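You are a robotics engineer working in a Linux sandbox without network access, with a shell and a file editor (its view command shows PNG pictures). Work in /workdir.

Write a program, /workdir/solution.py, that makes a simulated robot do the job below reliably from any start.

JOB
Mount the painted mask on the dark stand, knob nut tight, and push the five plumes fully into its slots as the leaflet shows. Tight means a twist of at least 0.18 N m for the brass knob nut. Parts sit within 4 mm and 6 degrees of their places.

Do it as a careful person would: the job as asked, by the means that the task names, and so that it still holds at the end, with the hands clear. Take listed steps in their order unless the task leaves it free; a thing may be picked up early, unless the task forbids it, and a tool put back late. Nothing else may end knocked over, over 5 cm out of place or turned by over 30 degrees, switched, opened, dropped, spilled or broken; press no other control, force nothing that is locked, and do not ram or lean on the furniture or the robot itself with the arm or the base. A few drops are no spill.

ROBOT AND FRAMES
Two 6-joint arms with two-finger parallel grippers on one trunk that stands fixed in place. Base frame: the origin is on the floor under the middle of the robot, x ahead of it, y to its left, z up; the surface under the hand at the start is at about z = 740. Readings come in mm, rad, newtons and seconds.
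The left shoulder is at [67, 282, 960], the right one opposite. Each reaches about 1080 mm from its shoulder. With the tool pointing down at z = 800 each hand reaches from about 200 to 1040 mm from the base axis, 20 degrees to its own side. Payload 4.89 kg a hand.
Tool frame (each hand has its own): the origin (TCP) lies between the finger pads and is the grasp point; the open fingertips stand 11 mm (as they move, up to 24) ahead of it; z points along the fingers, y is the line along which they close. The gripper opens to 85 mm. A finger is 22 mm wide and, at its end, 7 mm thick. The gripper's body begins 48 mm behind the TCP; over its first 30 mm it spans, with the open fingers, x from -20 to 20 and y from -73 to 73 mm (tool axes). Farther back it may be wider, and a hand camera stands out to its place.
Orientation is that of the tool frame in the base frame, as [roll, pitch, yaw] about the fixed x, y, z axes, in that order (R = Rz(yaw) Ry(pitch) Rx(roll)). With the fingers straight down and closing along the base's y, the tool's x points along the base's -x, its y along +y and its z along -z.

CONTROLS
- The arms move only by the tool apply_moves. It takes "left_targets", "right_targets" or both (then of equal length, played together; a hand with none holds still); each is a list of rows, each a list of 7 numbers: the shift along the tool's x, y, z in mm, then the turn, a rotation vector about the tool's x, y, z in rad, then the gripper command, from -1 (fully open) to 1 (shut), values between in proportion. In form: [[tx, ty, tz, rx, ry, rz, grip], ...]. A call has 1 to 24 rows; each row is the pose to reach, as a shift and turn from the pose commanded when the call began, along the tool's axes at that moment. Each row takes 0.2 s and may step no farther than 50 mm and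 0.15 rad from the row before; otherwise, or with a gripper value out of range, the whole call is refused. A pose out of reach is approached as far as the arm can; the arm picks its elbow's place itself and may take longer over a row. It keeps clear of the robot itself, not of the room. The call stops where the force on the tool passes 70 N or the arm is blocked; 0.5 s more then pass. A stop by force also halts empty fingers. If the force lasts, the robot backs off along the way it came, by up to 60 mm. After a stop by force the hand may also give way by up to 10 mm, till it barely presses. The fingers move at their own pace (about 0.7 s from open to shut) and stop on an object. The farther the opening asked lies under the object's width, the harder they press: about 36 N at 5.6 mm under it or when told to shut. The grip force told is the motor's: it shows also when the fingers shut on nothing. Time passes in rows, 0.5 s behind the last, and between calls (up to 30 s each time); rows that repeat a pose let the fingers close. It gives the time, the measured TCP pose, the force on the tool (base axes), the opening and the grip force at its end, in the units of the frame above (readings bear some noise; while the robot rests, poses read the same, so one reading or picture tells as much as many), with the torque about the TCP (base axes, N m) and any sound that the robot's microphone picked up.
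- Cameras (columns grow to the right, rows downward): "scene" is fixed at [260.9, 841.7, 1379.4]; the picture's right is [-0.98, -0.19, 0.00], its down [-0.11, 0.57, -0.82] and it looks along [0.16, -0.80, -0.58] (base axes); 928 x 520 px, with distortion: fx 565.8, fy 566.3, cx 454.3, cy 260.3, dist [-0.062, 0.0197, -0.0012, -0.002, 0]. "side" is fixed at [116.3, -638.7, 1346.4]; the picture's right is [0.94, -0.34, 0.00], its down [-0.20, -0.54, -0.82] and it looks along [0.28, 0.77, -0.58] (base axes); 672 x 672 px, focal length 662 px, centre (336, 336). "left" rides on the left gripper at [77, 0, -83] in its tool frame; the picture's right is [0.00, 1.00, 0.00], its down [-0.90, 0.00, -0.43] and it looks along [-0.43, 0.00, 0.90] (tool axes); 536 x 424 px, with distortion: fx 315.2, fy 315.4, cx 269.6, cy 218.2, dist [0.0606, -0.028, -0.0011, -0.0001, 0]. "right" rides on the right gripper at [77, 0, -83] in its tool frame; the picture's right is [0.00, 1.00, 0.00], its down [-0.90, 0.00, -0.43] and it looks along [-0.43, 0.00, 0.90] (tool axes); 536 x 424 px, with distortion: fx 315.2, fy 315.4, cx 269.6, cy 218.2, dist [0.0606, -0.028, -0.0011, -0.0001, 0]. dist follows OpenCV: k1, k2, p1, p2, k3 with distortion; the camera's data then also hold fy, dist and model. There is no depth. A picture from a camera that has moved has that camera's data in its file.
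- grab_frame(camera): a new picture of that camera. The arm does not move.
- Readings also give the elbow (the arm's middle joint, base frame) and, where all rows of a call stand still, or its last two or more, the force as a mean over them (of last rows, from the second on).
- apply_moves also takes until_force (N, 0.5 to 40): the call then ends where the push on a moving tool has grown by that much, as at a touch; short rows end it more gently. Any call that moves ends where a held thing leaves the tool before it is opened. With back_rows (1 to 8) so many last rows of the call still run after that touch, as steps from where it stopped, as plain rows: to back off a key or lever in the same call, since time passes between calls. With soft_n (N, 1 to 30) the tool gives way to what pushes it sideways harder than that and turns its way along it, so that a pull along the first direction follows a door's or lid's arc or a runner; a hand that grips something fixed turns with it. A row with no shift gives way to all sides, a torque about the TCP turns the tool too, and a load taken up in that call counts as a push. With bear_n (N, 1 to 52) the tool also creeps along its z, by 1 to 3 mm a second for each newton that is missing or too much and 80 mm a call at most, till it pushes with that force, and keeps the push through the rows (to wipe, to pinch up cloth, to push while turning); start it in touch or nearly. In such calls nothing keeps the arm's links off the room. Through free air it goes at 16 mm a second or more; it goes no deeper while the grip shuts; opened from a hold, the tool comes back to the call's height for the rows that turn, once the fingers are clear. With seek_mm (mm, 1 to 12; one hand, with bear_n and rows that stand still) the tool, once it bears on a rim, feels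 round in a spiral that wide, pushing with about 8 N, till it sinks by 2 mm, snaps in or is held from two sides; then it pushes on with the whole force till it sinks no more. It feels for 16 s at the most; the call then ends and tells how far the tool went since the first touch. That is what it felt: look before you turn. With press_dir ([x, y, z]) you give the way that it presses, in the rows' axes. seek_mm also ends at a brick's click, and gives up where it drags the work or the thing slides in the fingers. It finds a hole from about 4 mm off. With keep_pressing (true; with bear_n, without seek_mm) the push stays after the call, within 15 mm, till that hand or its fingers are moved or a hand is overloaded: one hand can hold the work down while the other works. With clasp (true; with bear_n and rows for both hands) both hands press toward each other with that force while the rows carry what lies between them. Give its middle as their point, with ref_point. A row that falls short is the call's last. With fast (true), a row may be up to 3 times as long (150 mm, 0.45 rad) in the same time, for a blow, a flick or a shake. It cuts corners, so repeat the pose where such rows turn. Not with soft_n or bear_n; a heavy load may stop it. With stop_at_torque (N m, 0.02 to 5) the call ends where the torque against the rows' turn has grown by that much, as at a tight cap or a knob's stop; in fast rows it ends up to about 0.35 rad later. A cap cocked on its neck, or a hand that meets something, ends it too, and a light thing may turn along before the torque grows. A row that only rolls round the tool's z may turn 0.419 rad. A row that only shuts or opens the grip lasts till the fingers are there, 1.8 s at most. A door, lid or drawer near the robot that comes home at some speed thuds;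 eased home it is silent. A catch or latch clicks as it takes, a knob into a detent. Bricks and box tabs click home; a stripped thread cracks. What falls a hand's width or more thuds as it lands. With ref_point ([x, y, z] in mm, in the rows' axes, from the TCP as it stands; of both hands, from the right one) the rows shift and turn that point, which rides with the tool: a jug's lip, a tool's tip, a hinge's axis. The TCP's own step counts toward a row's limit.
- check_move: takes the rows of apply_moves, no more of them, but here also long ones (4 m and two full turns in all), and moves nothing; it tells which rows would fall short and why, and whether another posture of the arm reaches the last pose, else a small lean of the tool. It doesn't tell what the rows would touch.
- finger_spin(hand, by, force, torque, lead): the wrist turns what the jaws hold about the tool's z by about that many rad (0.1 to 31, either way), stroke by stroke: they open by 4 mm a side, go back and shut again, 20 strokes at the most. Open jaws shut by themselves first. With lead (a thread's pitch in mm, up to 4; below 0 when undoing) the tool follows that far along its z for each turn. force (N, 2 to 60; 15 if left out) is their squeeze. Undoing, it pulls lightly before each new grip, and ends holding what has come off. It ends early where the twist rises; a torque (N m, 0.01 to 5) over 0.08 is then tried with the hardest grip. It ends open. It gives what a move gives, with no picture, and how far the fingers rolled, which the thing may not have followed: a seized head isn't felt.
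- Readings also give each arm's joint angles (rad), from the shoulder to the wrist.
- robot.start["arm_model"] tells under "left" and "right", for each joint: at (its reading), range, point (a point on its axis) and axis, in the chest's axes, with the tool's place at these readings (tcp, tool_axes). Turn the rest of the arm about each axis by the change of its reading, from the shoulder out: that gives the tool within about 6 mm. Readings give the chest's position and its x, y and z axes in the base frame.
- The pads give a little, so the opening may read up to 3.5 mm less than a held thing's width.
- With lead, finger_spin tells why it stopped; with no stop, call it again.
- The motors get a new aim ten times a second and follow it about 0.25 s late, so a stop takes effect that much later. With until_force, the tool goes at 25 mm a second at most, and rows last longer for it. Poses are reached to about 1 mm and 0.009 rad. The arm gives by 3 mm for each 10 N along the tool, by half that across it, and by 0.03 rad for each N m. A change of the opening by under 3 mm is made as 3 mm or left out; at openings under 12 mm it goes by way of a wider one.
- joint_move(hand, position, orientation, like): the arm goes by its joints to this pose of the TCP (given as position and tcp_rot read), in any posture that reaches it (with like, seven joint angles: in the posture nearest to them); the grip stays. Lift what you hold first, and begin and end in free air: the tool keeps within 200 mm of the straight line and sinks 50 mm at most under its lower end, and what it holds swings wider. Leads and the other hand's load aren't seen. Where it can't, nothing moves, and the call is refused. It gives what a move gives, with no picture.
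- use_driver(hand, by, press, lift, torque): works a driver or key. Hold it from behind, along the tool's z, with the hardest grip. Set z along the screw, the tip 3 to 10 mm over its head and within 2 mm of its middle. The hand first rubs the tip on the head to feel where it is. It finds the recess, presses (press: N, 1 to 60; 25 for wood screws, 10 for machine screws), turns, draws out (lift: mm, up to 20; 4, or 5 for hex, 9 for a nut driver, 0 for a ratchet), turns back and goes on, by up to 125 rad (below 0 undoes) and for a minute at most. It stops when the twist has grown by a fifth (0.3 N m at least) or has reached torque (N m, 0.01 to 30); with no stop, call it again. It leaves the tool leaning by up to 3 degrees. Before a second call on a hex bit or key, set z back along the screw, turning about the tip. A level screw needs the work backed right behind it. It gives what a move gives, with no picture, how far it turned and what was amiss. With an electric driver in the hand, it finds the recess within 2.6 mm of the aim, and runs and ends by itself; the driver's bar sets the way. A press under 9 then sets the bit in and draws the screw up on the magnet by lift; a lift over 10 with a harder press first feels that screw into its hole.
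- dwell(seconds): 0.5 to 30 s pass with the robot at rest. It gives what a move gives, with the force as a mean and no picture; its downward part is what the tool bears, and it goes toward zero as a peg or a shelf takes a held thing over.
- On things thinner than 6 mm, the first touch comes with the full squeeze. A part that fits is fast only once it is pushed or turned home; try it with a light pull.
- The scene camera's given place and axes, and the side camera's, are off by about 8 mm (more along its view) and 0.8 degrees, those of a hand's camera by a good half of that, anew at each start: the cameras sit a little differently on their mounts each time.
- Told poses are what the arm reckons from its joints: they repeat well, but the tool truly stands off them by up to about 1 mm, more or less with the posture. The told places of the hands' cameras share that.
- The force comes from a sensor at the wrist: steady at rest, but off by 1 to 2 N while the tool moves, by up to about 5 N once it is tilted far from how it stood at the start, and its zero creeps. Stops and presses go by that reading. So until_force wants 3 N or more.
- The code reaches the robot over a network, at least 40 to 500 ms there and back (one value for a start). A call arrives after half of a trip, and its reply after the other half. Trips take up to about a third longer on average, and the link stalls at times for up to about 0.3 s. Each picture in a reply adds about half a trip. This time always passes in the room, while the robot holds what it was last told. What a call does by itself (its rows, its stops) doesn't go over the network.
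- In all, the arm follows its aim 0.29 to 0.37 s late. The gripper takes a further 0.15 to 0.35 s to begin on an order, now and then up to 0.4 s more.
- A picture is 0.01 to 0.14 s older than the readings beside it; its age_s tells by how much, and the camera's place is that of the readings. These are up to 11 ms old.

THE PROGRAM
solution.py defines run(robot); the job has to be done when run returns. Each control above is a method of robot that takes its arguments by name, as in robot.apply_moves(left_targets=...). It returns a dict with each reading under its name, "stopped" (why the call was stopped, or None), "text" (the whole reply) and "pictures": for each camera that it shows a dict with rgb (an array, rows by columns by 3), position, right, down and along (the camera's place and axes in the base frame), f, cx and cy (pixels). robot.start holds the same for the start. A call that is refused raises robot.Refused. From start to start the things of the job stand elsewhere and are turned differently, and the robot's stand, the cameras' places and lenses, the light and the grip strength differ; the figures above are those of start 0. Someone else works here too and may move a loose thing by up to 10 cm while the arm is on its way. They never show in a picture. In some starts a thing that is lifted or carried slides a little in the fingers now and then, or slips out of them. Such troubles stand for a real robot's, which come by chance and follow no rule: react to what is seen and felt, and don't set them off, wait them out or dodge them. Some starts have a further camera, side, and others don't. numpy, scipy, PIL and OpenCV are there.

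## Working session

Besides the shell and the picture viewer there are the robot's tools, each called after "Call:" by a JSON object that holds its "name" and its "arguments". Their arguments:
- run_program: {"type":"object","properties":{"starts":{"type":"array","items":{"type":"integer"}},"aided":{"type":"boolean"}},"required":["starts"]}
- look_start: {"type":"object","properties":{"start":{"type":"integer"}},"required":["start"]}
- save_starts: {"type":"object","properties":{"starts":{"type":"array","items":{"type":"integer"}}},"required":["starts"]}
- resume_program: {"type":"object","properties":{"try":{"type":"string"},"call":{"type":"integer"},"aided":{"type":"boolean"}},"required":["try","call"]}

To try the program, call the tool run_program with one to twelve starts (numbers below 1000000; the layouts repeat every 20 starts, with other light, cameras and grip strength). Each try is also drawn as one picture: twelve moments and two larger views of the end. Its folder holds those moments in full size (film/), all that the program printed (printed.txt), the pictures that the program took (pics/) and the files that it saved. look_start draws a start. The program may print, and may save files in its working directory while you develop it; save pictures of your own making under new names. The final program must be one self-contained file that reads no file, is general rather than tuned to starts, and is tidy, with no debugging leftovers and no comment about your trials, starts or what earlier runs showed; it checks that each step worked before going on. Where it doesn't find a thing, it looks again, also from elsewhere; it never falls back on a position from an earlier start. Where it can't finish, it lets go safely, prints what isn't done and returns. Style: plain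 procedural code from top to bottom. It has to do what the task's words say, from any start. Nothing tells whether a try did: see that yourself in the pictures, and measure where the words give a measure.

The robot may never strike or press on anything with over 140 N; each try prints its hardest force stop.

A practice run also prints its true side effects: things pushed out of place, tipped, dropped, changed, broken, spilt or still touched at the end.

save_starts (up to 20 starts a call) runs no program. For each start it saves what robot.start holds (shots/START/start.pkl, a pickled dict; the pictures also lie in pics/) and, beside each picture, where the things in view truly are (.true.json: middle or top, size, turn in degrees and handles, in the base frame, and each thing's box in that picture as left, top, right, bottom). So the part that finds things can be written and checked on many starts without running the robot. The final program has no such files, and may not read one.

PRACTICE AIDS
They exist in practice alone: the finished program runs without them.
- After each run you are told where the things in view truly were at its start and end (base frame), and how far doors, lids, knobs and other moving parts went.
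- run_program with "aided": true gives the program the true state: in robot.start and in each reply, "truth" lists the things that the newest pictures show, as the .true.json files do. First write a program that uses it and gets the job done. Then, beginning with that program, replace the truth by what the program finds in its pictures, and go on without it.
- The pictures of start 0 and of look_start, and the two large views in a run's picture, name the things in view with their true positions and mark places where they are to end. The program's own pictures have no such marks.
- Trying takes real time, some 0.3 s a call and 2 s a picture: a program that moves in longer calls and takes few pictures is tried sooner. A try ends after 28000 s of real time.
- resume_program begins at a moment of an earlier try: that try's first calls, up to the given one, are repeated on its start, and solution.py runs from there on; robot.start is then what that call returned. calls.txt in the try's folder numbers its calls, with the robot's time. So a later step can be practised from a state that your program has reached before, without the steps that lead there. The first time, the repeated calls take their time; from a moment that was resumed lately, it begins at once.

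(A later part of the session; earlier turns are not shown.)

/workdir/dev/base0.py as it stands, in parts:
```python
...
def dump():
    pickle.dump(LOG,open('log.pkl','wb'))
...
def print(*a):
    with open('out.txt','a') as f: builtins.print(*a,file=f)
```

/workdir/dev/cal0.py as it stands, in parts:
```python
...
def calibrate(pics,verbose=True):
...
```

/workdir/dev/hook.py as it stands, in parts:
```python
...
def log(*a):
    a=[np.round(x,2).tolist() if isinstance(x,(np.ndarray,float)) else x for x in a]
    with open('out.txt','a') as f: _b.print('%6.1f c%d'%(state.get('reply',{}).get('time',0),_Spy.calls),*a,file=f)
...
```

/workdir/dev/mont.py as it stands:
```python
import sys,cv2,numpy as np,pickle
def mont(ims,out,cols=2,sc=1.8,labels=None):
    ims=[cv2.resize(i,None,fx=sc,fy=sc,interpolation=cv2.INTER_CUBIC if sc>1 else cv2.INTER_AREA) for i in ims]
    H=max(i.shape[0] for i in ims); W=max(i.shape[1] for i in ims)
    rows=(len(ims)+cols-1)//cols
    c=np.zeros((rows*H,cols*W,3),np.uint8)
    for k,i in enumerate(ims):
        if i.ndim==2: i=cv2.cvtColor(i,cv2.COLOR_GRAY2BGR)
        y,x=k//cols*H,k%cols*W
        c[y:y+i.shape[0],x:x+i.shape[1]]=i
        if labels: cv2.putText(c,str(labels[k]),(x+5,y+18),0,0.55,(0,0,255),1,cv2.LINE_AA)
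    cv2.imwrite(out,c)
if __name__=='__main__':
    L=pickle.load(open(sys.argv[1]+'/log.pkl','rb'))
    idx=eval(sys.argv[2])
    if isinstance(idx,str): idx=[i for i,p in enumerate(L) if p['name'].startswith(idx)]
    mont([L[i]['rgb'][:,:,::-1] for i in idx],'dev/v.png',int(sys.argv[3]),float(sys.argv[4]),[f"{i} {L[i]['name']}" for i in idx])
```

View /workdir/dev/v.png

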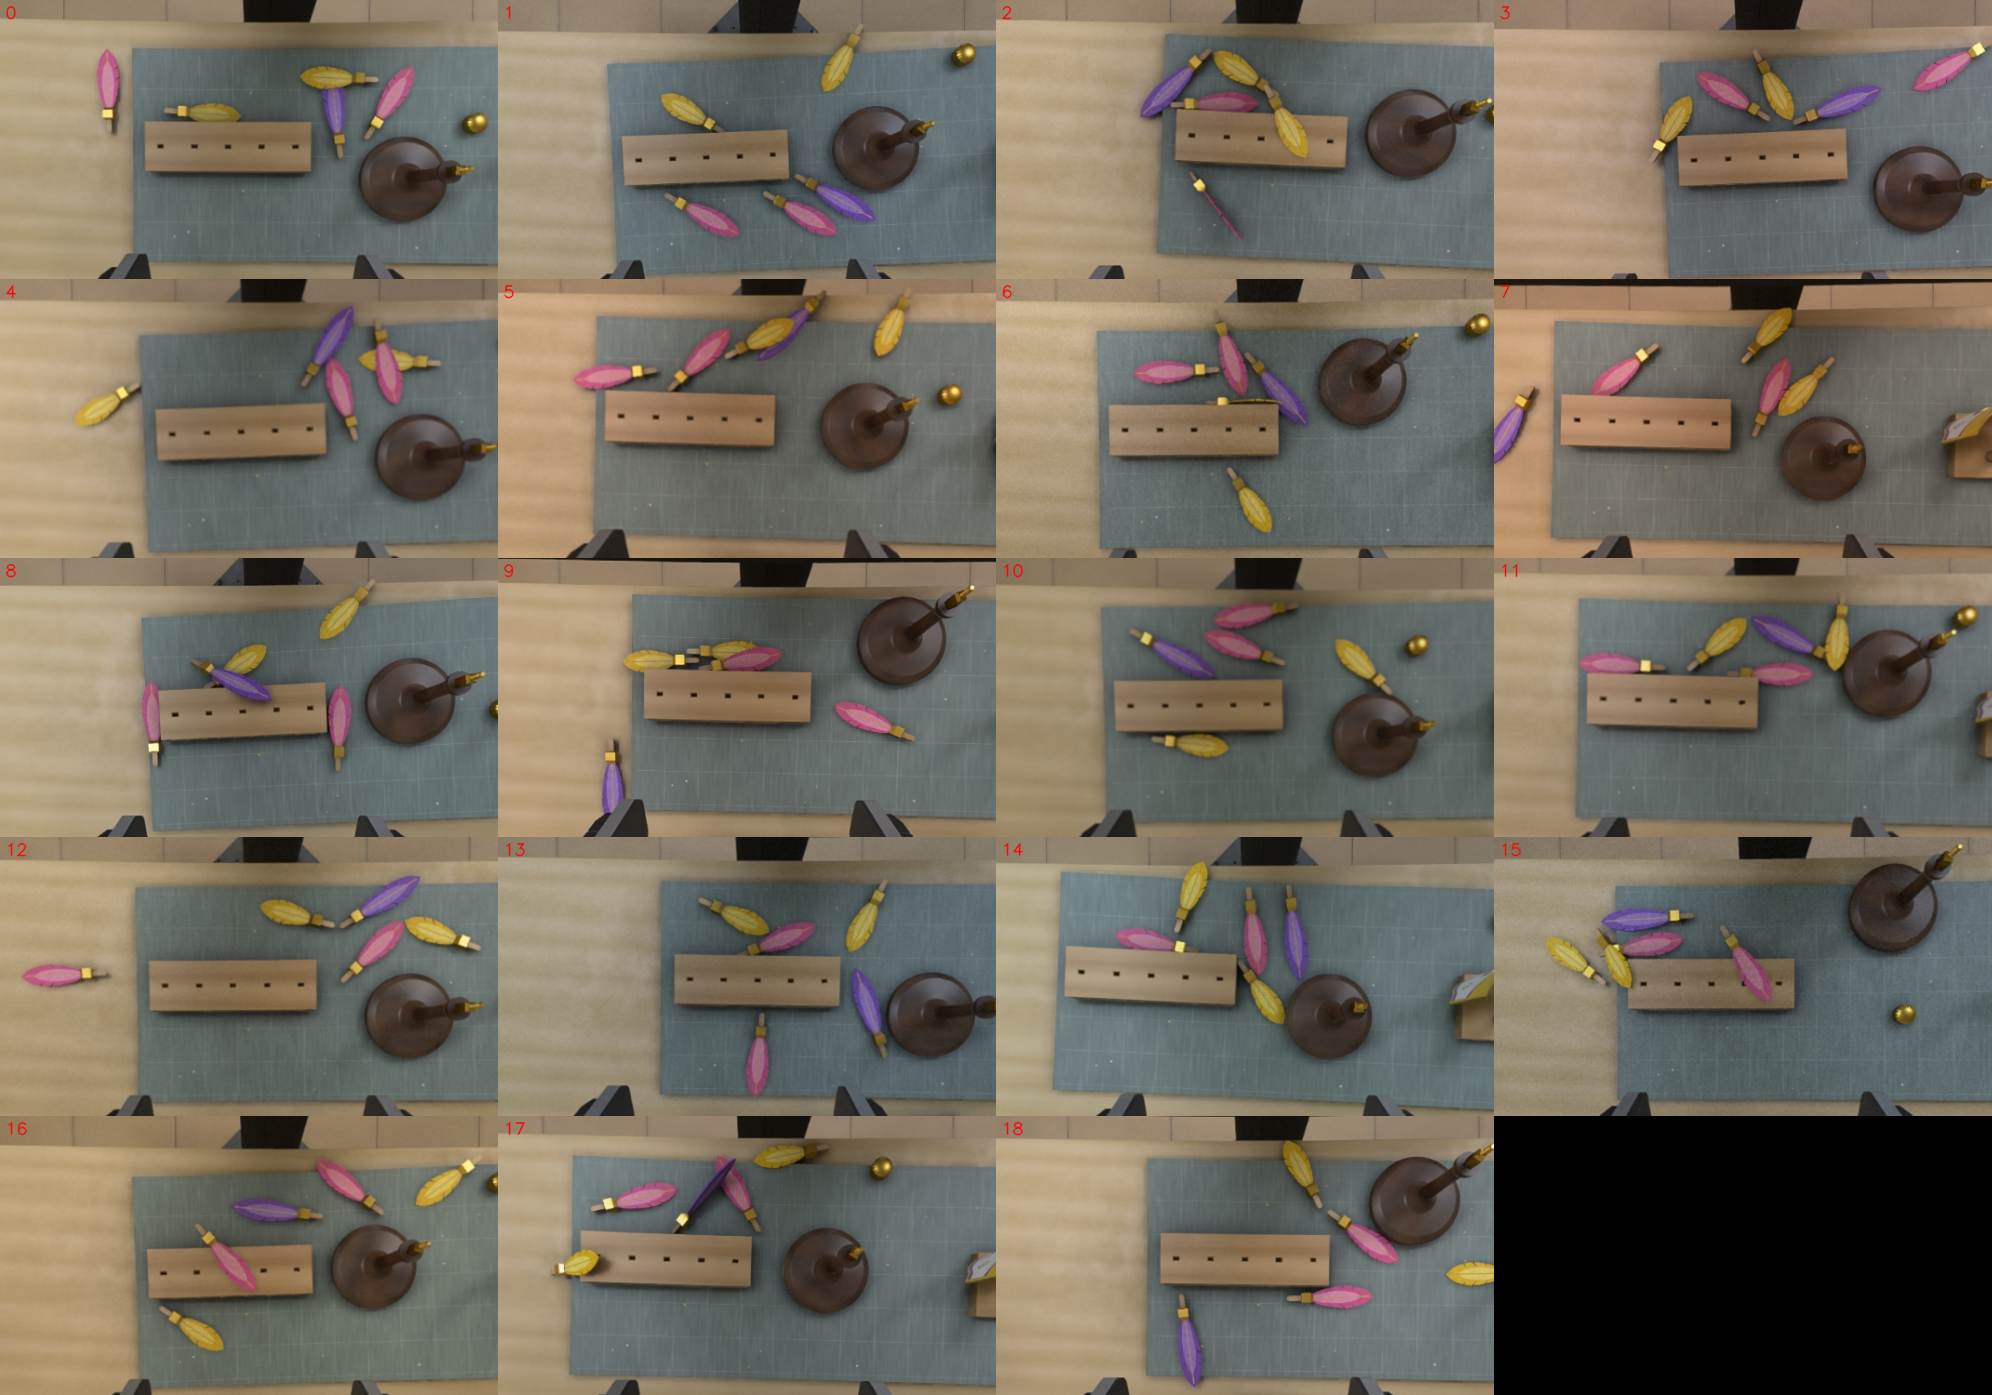

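```bash
cd /workdir && cat > dev/t6.py <<'E'
import sys,pickle; sys.path.insert(0,'dev')
from mont import *
ims=[];lab=[]
for s in (1,6,7,15):
    L=pickle.load(open(f'data/{s}/log.pkl','rb'))
    for i in (12,15,17,18): ims.append(L[i]['rgb'][60:360,90:450,::-1] if i in(12,18) else L[i]['rgb'][60:360,88:448,::-1]);lab.append(f'{s} {i}')
mont(ims,'dev/v.png',4,1.38,lab)
E
python3 dev/t6.py
```

```text
(no output)
```

View /workdir/dev/v.png

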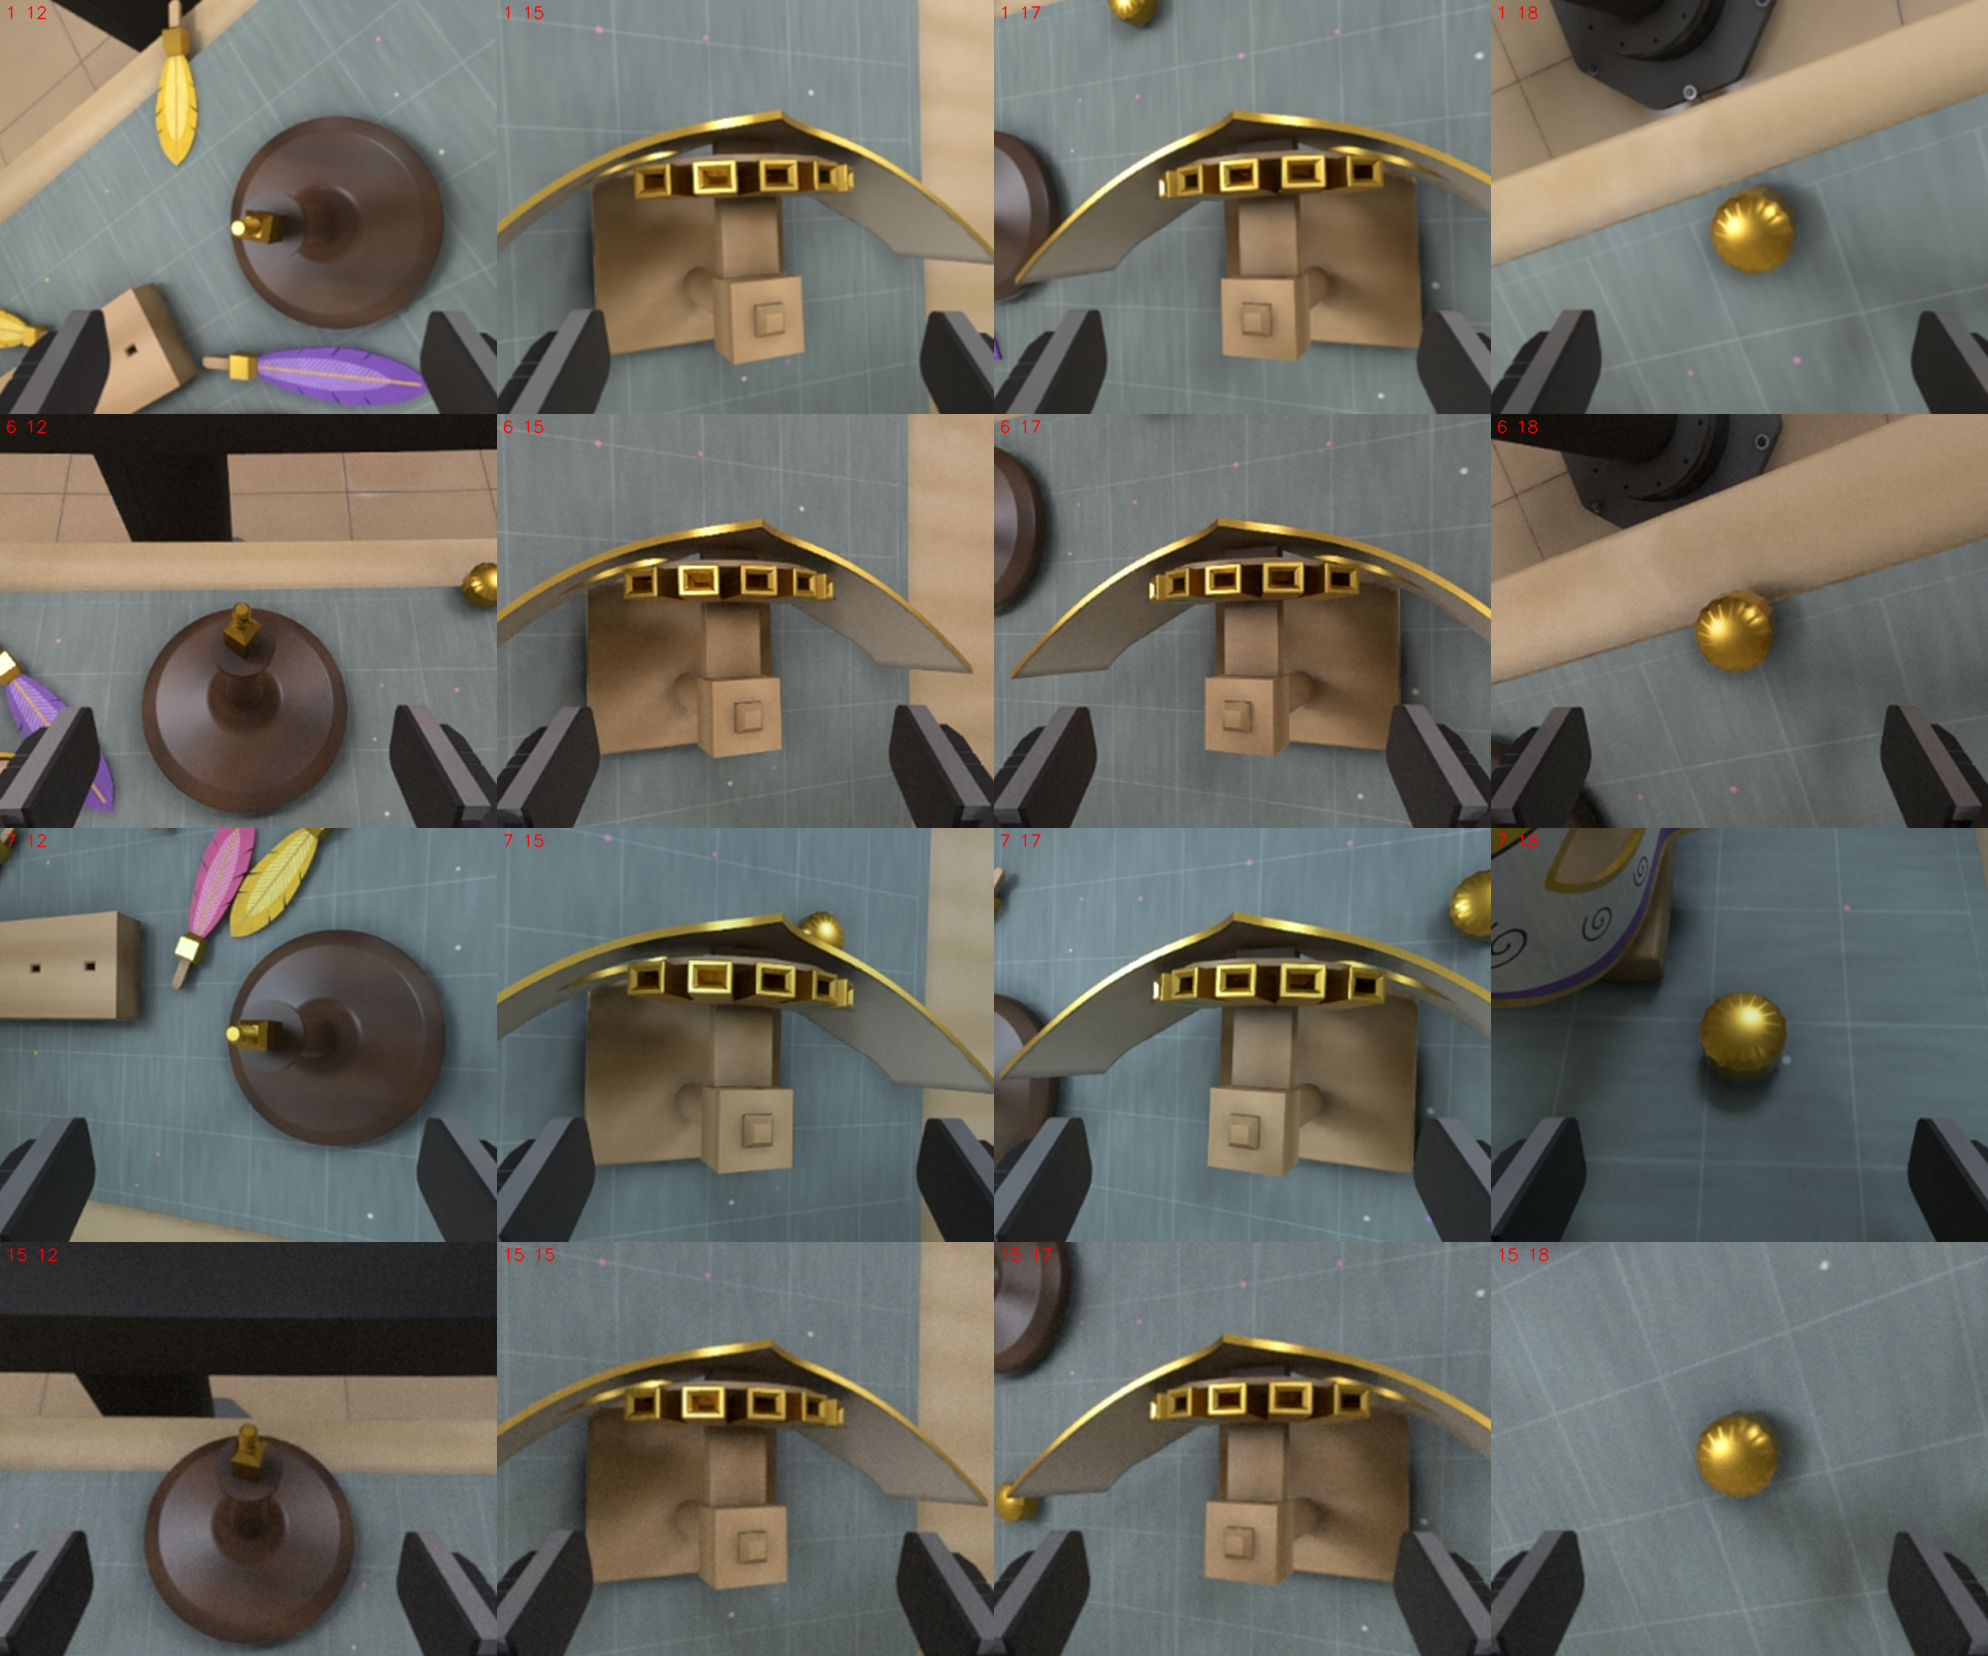

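```bash
cd /workdir && cat dev/cal0.py | head -60; cat > dev/t6.py <<'E'
import sys,pickle; sys.path.insert(0,'dev')
from mont import *
ims=[];lab=[]
L=pickle.load(open(f'data/1/log.pkl','rb'))
g=lambda im:(255*(im/255.)**0.6).astype(np.uint8)
for i,x in ((6,0),(10,70),(11,140)): ims.append(g(L[i]['rgb'][255:424,x:x+200,::-1]));lab.append(f'{i}')
mont(ims,'dev/v.png',3,3.3,lab)
print({k:v for k,v in L[0].items() if k not in('rgb','truth','things','read','camera')})
E
python3 dev/t6.py
```

```text
import numpy as np, cv2, pickle, sys
from scipy.spatial.transform import Rotation as Rot
from scipy.optimize import least_squares
def rv(w): return Rot.from_rotvec(w).as_matrix()
def cam(p,x=np.zeros(6)):
    R=Rot.from_matrix(np.array([p['right'],p['down'],p['along']]).T).as_matrix()
    K=np.array([[p['f'],0,p['cx']],[0,p.get('fy',p['f']),p['cy']],[0,0,1.]])
    return dict(p=np.array(p['position'])+R@x[:3],R=R@rv(x[3:6]),K=K,dist=np.array(p.get('dist',np.zeros(5)),float),rgb=p['rgb'])
def norm(c,uv): return cv2.undistortPoints(np.asarray(uv,float).reshape(-1,1,2),c['K'],c['dist']).reshape(-1,2)
def rays(c,uv):
    n=norm(c,uv); d=np.c_[n,np.ones(len(n))]@c['R'].T; return d/np.linalg.norm(d,axis=1,keepdims=True)
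def proj(c,P):
    Q=(np.asarray(P,float)-c['p'])@c['R']; x=Q[...,0]/Q[...,2]; y=Q[...,1]/Q[...,2]
    k1,k2,p1,p2,k3=c['dist']; r=x*x+y*y; s=1+k1*r+k2*r*r+k3*r**3
    return np.stack([c['K'][0,0]*(x*s+2*p1*x*y+p2*(r+2*x*x))+c['K'][0,2],c['K'][1,1]*(y*s+p1*(r+2*y*y)+2*p2*x*y)+c['K'][1,2]],-1)
def tri(cs,uvs):
    A=np.zeros((3,3));b=np.zeros(3)
    for c,uv in zip(cs,uvs):
        d=rays(c,uv)[0]; M=np.eye(3)-np.outer(d,d); A+=M; b+=M@c['p']
    P=np.linalg.solve(A,b); return P,[np.round(proj(c,P)-uv,1) for c,uv in zip(cs,uvs)]
def plane(c,uv,z):
    d=rays(c,uv); return c['p']+d*((z-c['p'][2])/d[:,2:3])
def calibrate(pics,verbose=True):
    sift=cv2.SIFT_create(1500,contrastThreshold=0.02,enable_precise_upscale=True); F=[]
    cs=[cam(p) for p in pics]
    for p,c in zip(pics,cs):
        g=cv2.cvtColor(p['rgb'],cv2.COLOR_RGB2GRAY); m=np.full(g.shape,255,np.uint8); m[260:,:175]=0; m[260:,355:]=0
        k,d=sift.detectAndCompute(g,m); uv=np.array([a.pt for a in k]); n=norm(c,uv); n=np.c_[n,np.ones(len(n))]; F.append((n/np.linalg.norm(n,axis=1,keepdims=True),d))
    I,J,A,B=[],[],[],[]; bf=cv2.BFMatcher()
    for i in range(len(pics)):
        for j in range(i):
            if np.linalg.norm(cs[i]['p']-cs[j]['p'])<25: continue
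            for m,n in bf.knnMatch(F[i][1],F[j][1],k=2):
                if m.distance<0.7*n.distance: I.append(i);J.append(j);A.append(F[i][0][m.queryIdx]);B.append(F[j][0][m.trainIdx])
    I,J,A,B=map(np.array,(I,J,A,B)); P0=np.array([c['p'] for c in cs]); R0=np.array([c['R'] for c in cs])
    def res(x,k):
        P=P0+R0@x[:3]; R=R0@rv(x[3:6])
        if len(x)>6:
            e=x[6:].reshape(-1,6); P=P+e[:,:3]; R=rv(e[:,3:])@R
        a=np.einsum('nij,nj->ni',R[I[k]],A[k]); b=np.einsum('nij,nj->ni',R[J[k]],B[k]); t=P[I[k]]-P[J[k]]
        na=np.cross(t,a); nb=np.cross(t,b)
        return 315*(na*b).sum(1)/np.sqrt((na**2).sum(1)+(nb**2).sum(1))
    x=np.zeros(6); al=np.ones(len(I),bool)
    for gate,fs in ((15,2),(4,0.7),(2,0.3)):
        k=np.abs(res(x,al))<gate
        s=least_squares(res,x,args=(k,),loss='cauchy',f_scale=fs,x_scale=[1,1,1,.003,.003,.003]); x=s.x
        if verbose: print(k.sum(),len(k),np.round(x[:3],2),np.round(np.degrees(x[3:]),3),np.median(np.abs(res(x,k))))
    return x,res,k
if __name__=='__main__':
    L=pickle.load(open('runs/003_start0/log.pkl','rb'))
    out={}
    for nm,idx in (('mask',range(17)),('stand',range(17,30)),('plume',range(30,37)),('left',range(37)),('right',range(39,51))):
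        print(nm); x,res,k=calibrate([L[i] for i in idx]); out[nm]=x
    pickle.dump(out,open('dev/cal_s0.pkl','wb'))
{'position': array([ 565.5,  151.6, 1190.1]), 'right': array([ 2.9e-03,  1.0e+00, -7.0e-04]), 'down': array([ 1.    , -0.0029, -0.0031]), 'along': array([-3.1e-03, -7.0e-04, -1.0e+00]), 'f': 315.2, 'cx': 269.6, 'cy': 218.2, 'fy': 315.4, 'dist': array([ 0.0606, -0.028 , -0.0011, -0.0001,  0.    ]), 'model': 'radial', 'age_s': 0.041, 'cam': 'left', 'name': 'survey', 'call': 2, 'held': {'left': None, 'right': None}}
```

View /workdir/dev/v.png

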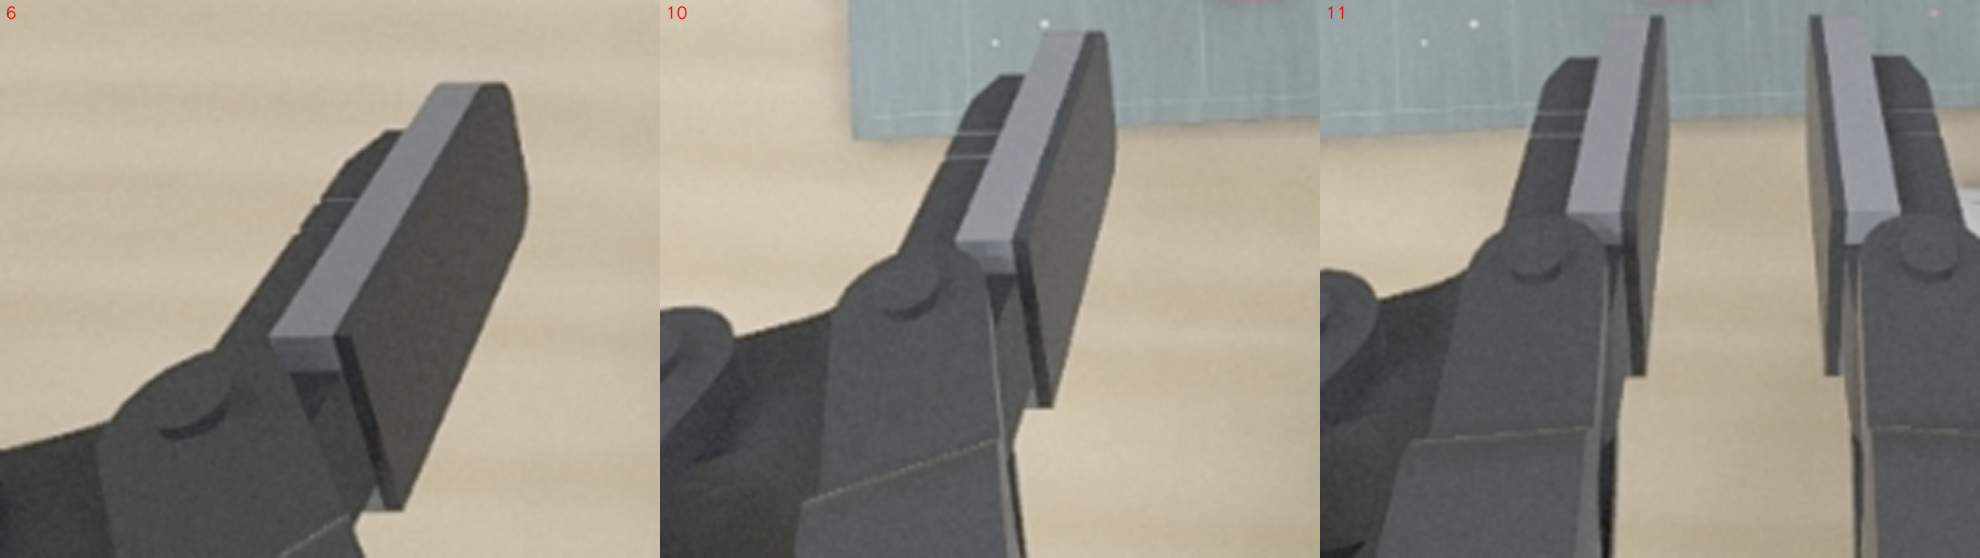

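```bash
cd /workdir && cat > dev/t7.py <<'E'
import sys,pickle; sys.path.insert(0,'dev')
from cal0 import *
from scipy.spatial.transform import Rotation
out={}
for s in range(19):
    L=pickle.load(open(f'data/{s}/log.pkl','rb'))
    for h in ('left','right'):
        P=[p for p in L if p['cam']==h and p['name']!='cal']
        x,res,k=calibrate(P,False)
        J=np.array([(res(x+d,k)-res(x-d,k))/2/d.sum() for d in np.diag([.1,.1,.1,1e-4,1e-4,1e-4])]).T
        M=[]
        for p in P:
            R=Rotation.from_euler('xyz',p['read'][h+'_tcp_rot']).as_matrix(); M.append(np.r_[R.T@(p['position']-np.array(p['read'][h+'_position'])),R.T@p['along'],R.T@p['right']])
        M=np.array(M)
        out[s,h]=x
        print(s,h[0],k.sum(),np.round(x[:3],1),np.round(np.degrees(x[3:]),2),'%.2f'%np.median(np.abs(res(x,k))),'told',M.mean(0)[:3].round(1),M.std(0)[:3].round(1),M.mean(0)[[3,4,6]].round(3))
pickle.dump(out,open('dev/cal_all.pkl','wb'))
X=np.array(list(out.values()));print(X.mean(0)*[1,1,1,57,57,57],X.std(0)*[1,1,1,57,57,57])
E
time python3 dev/t7.py
```

```text
0 l 334 [-0.1  0.1 -7.3] [-0.08  0.29 -0.4 ] 0.28 told [ 76.8   1.3 -83.3] [0.2 0.2 0.2] [-0.43  0.    0.  ]
0 r 871 [ 0.7  0.1 -5.9] [-0.32 -0.22 -0.36] 0.27 told [ 76.8  -0.7 -82.5] [0.2 0.2 0.2] [-0.43  0.    0.  ]
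1 l 597 [-6.1 -3.9 -0.4] [-0.37  0.22 -0.13] 0.23 told [ 76.8   1.3 -83.2] [0.3 0.2 0.1] [-0.43  0.    0.  ]
1 r 422 [ 2.3 -1.6 -7.9] [0.15 0.13 0.27] 0.29 told [ 76.7  -0.7 -82.4] [0.2 0.2 0.2] [-0.43 -0.   -0.  ]
2 l 221 [-1.2 -6.3  4. ] [-0.03  0.24 -0.57] 0.33 told [ 76.8   1.2 -83.2] [0.2 0.3 0.2] [-0.43  0.    0.  ]
2 r 1256 [ 3.5 -2.   4.6] [-0.19  0.21  0.13] 0.29 told [ 76.9  -0.7 -82.5] [0.2 0.2 0.2] [-0.431 -0.     0.   ]
3 l 433 [-2.3  1.9 -3.1] [0.04 0.22 0.13] 0.25 told [ 76.8   1.4 -83.1] [0.3 0.3 0.2] [-0.432 -0.001  0.   ]
3 r 709 [-1.2 -3.6  1.8] [0.25 0.12 0.35] 0.30 told [ 76.8  -0.7 -82.5] [0.2 0.1 0.1] [-0.432 -0.001 -0.   ]
4 l 678 [ 2.9 -0.1 -9.5] [-0.21 -0.38 -0.49] 0.26 told [ 76.8   1.3 -83.2] [0.3 0.2 0.2] [-0.429 -0.     0.   ]
4 r 1675 [ 3.2 -1.6  2.5] [-0.21  0.1   0.25] 0.26 told [ 76.8  -0.8 -82.5] [0.2 0.2 0.2] [-0.429 -0.     0.   ]
5 l 448 [-0.1 -2.7  5.9] [0.46 0.26 0.27] 0.29 told [ 76.8   1.3 -83.2] [0.2 0.2 0.1] [-0.43   0.001 -0.   ]
5 r 977 [6.4 3.4 1.9] [-0.16 -0.39 -0.28] 0.27 told [ 76.8  -0.7 -82.5] [0.1 0.2 0.1] [-0.431  0.    -0.   ]
6 l 406 [ 0.5  1.  -8.4] [-0.4  -0.01  0.48] 0.28 told [ 76.9   1.3 -83.2] [0.2 0.3 0.2] [-0.43   0.001  0.   ]
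6 r 820 [ 1.  -4.1  1.3] [ 0.2  -0.05  0.21] 0.33 told [ 76.8  -0.7 -82.4] [0.2 0.2 0.2] [-0.43   0.001  0.   ]
7 l 438 [-2.9  2.6  4.5] [-0.36 -0.04 -0.12] 0.28 told [ 76.8   1.3 -83.2] [0.1 0.2 0.2] [-0.431 -0.    -0.001]
7 r 703 [ 3.5  1.6 -2.7] [0.33 0.26 0.27] 0.26 told [ 76.9  -0.9 -82.4] [0.2 0.2 0.2] [-0.431  0.001 -0.001]
8 l 278 [-4.7  1.1 -1. ] [-0.02  0.06  0.25] 0.31 told [ 76.9   1.3 -83.3] [0.2 0.2 0.2] [-0.43   0.    -0.001]
8 r 742 [ 2.  -0.4 -3.6] [-0.19 -0.37  0.06] 0.26 told [ 76.6  -0.7 -82.4] [0.3 0.2 0.2] [-0.43   0.    -0.001]
9 l 387 [ 1.   1.4 -2.3] [-0.31 -0.32  0.28] 0.20 told [ 76.8   1.2 -83.3] [0.2 0.2 0.3] [-0.431 -0.     0.   ]
9 r 712 [ 0.5  4.1 -4.3] [-0.87  0.1  -0.26] 0.23 told [ 76.9  -0.7 -82.5] [0.3 0.1 0.2] [-0.432  0.     0.   ]
10 l 264 [-3.6 -1.4 -2.3] [-0.21  0.27  0.05] 0.33 told [ 76.8   1.3 -83.2] [0.2 0.2 0.2] [-0.43  -0.001 -0.001]
10 r 666 [ 3.1  1.4 -4.4] [-0.28  0.57 -0.37] 0.26 told [ 76.9  -0.7 -82.6] [0.1 0.2 0.2] [-0.431 -0.001 -0.001]
11 l 453 [-5.1  1.8  1.6] [-0.12  0.3  -0.25] 0.21 told [ 76.8   1.2 -83.2] [0.2 0.3 0.2] [-0.431 -0.001  0.   ]
11 r 1690 [2.1 1.  2.6] [0.17 0.09 0.13] 0.23 told [ 76.8  -0.7 -82.6] [0.3 0.2 0.2] [-0.431 -0.001  0.   ]
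12 l 485 [ -4.    0.2 -14.7] [-0.14 -0.09 -0.32] 0.33 told [ 75.4   1.3 -80.1] [0.2 0.3 0.2] [-0.431  0.    -0.   ]
12 r 1078 [-1.9  1.3 -2.9] [-0.08  0.13  0.05] 0.24 told [ 76.8  -0.8 -82.4] [0.3 0.2 0.2] [-0.431  0.    -0.   ]
13 l 423 [-1.3 -3.7  1.2] [ 0.18 -0.02 -0.12] 0.36 told [ 76.8   1.4 -83.2] [0.3 0.2 0.2] [-0.429 -0.     0.   ]
13 r 765 [ 6.5  1.9 -6.7] [-0.18  0.19 -0.16] 0.27 told [ 76.8  -0.7 -82.5] [0.2 0.2 0.2] [-0.429  0.001  0.001]
14 l 573 [-4.  -3.6 -1.6] [-0.36 -0.28  0.2 ] 0.24 told [ 76.9   1.3 -83.2] [0.2 0.4 0.2] [-0.43  -0.001  0.   ]
14 r 1008 [-2.9  1.1  1. ] [ 0.35  0.11 -0.12] 0.23 told [ 76.8  -0.8 -82.6] [0.3 0.2 0.2] [-0.43  -0.     0.001]
15 l 241 [ 4.1 -0.9 -3.8] [-0.32 -0.23 -0.46] 0.29 told [ 76.8   1.3 -83.2] [0.2 0.2 0.2] [-0.431  0.001  0.   ]
15 r 1028 [-2.1  0.2 -3.7] [-0.12 -0.46  0.22] 0.30 told [ 76.8  -0.7 -82.5] [0.2 0.2 0.1] [-0.431 -0.     0.   ]
16 l 646 [-3.7  1.7 -3.6] [-0.05  0.07  0.57] 0.22 told [ 76.8   1.4 -83.1] [0.1 0.2 0.1] [-0.43 -0.   -0.  ]
16 r 799 [ 0.1 -3.5 -9.8] [ 0.05  0.2  -0.29] 0.23 told [ 76.8  -0.8 -82.4] [0.2 0.2 0.3] [-0.43  -0.    -0.001]
17 l 247 [1.2 1.9 3.6] [ 0.49  0.56 -0.12] 0.30 told [ 76.8   1.2 -83.2] [0.2 0.1 0.1] [-0.43   0.    -0.001]
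17 r 607 [ 0.3 -2.7  1. ] [-0.3   0.18 -0.33] 0.32 told [ 76.9  -0.7 -82.5] [0.3 0.2 0.2] [-0.43   0.    -0.001]
18 l 394 [0.4 1.2 5.3] [-0.04  0.67 -0.14] 0.30 told [ 76.8   1.3 -83.2] [0.2 0.1 0.1] [-0.431 -0.001 -0.   ]
18 r 374 [ 4.2 -1.2  1.9] [-0.35  0.08  0.09] 0.21 told [ 76.9  -0.8 -82.5] [0.2 0.2 0.2] [-0.431  0.    -0.   ]
[ 0.06497479 -0.31628873 -1.70512981 -0.09494162  0.07225535 -0.02735922] [3.11274676 2.37055344 4.74699408 0.26847007 0.26103524 0.28402987]
real	1m16.817s
user	0m54.255s
sys	0m8.574s
```

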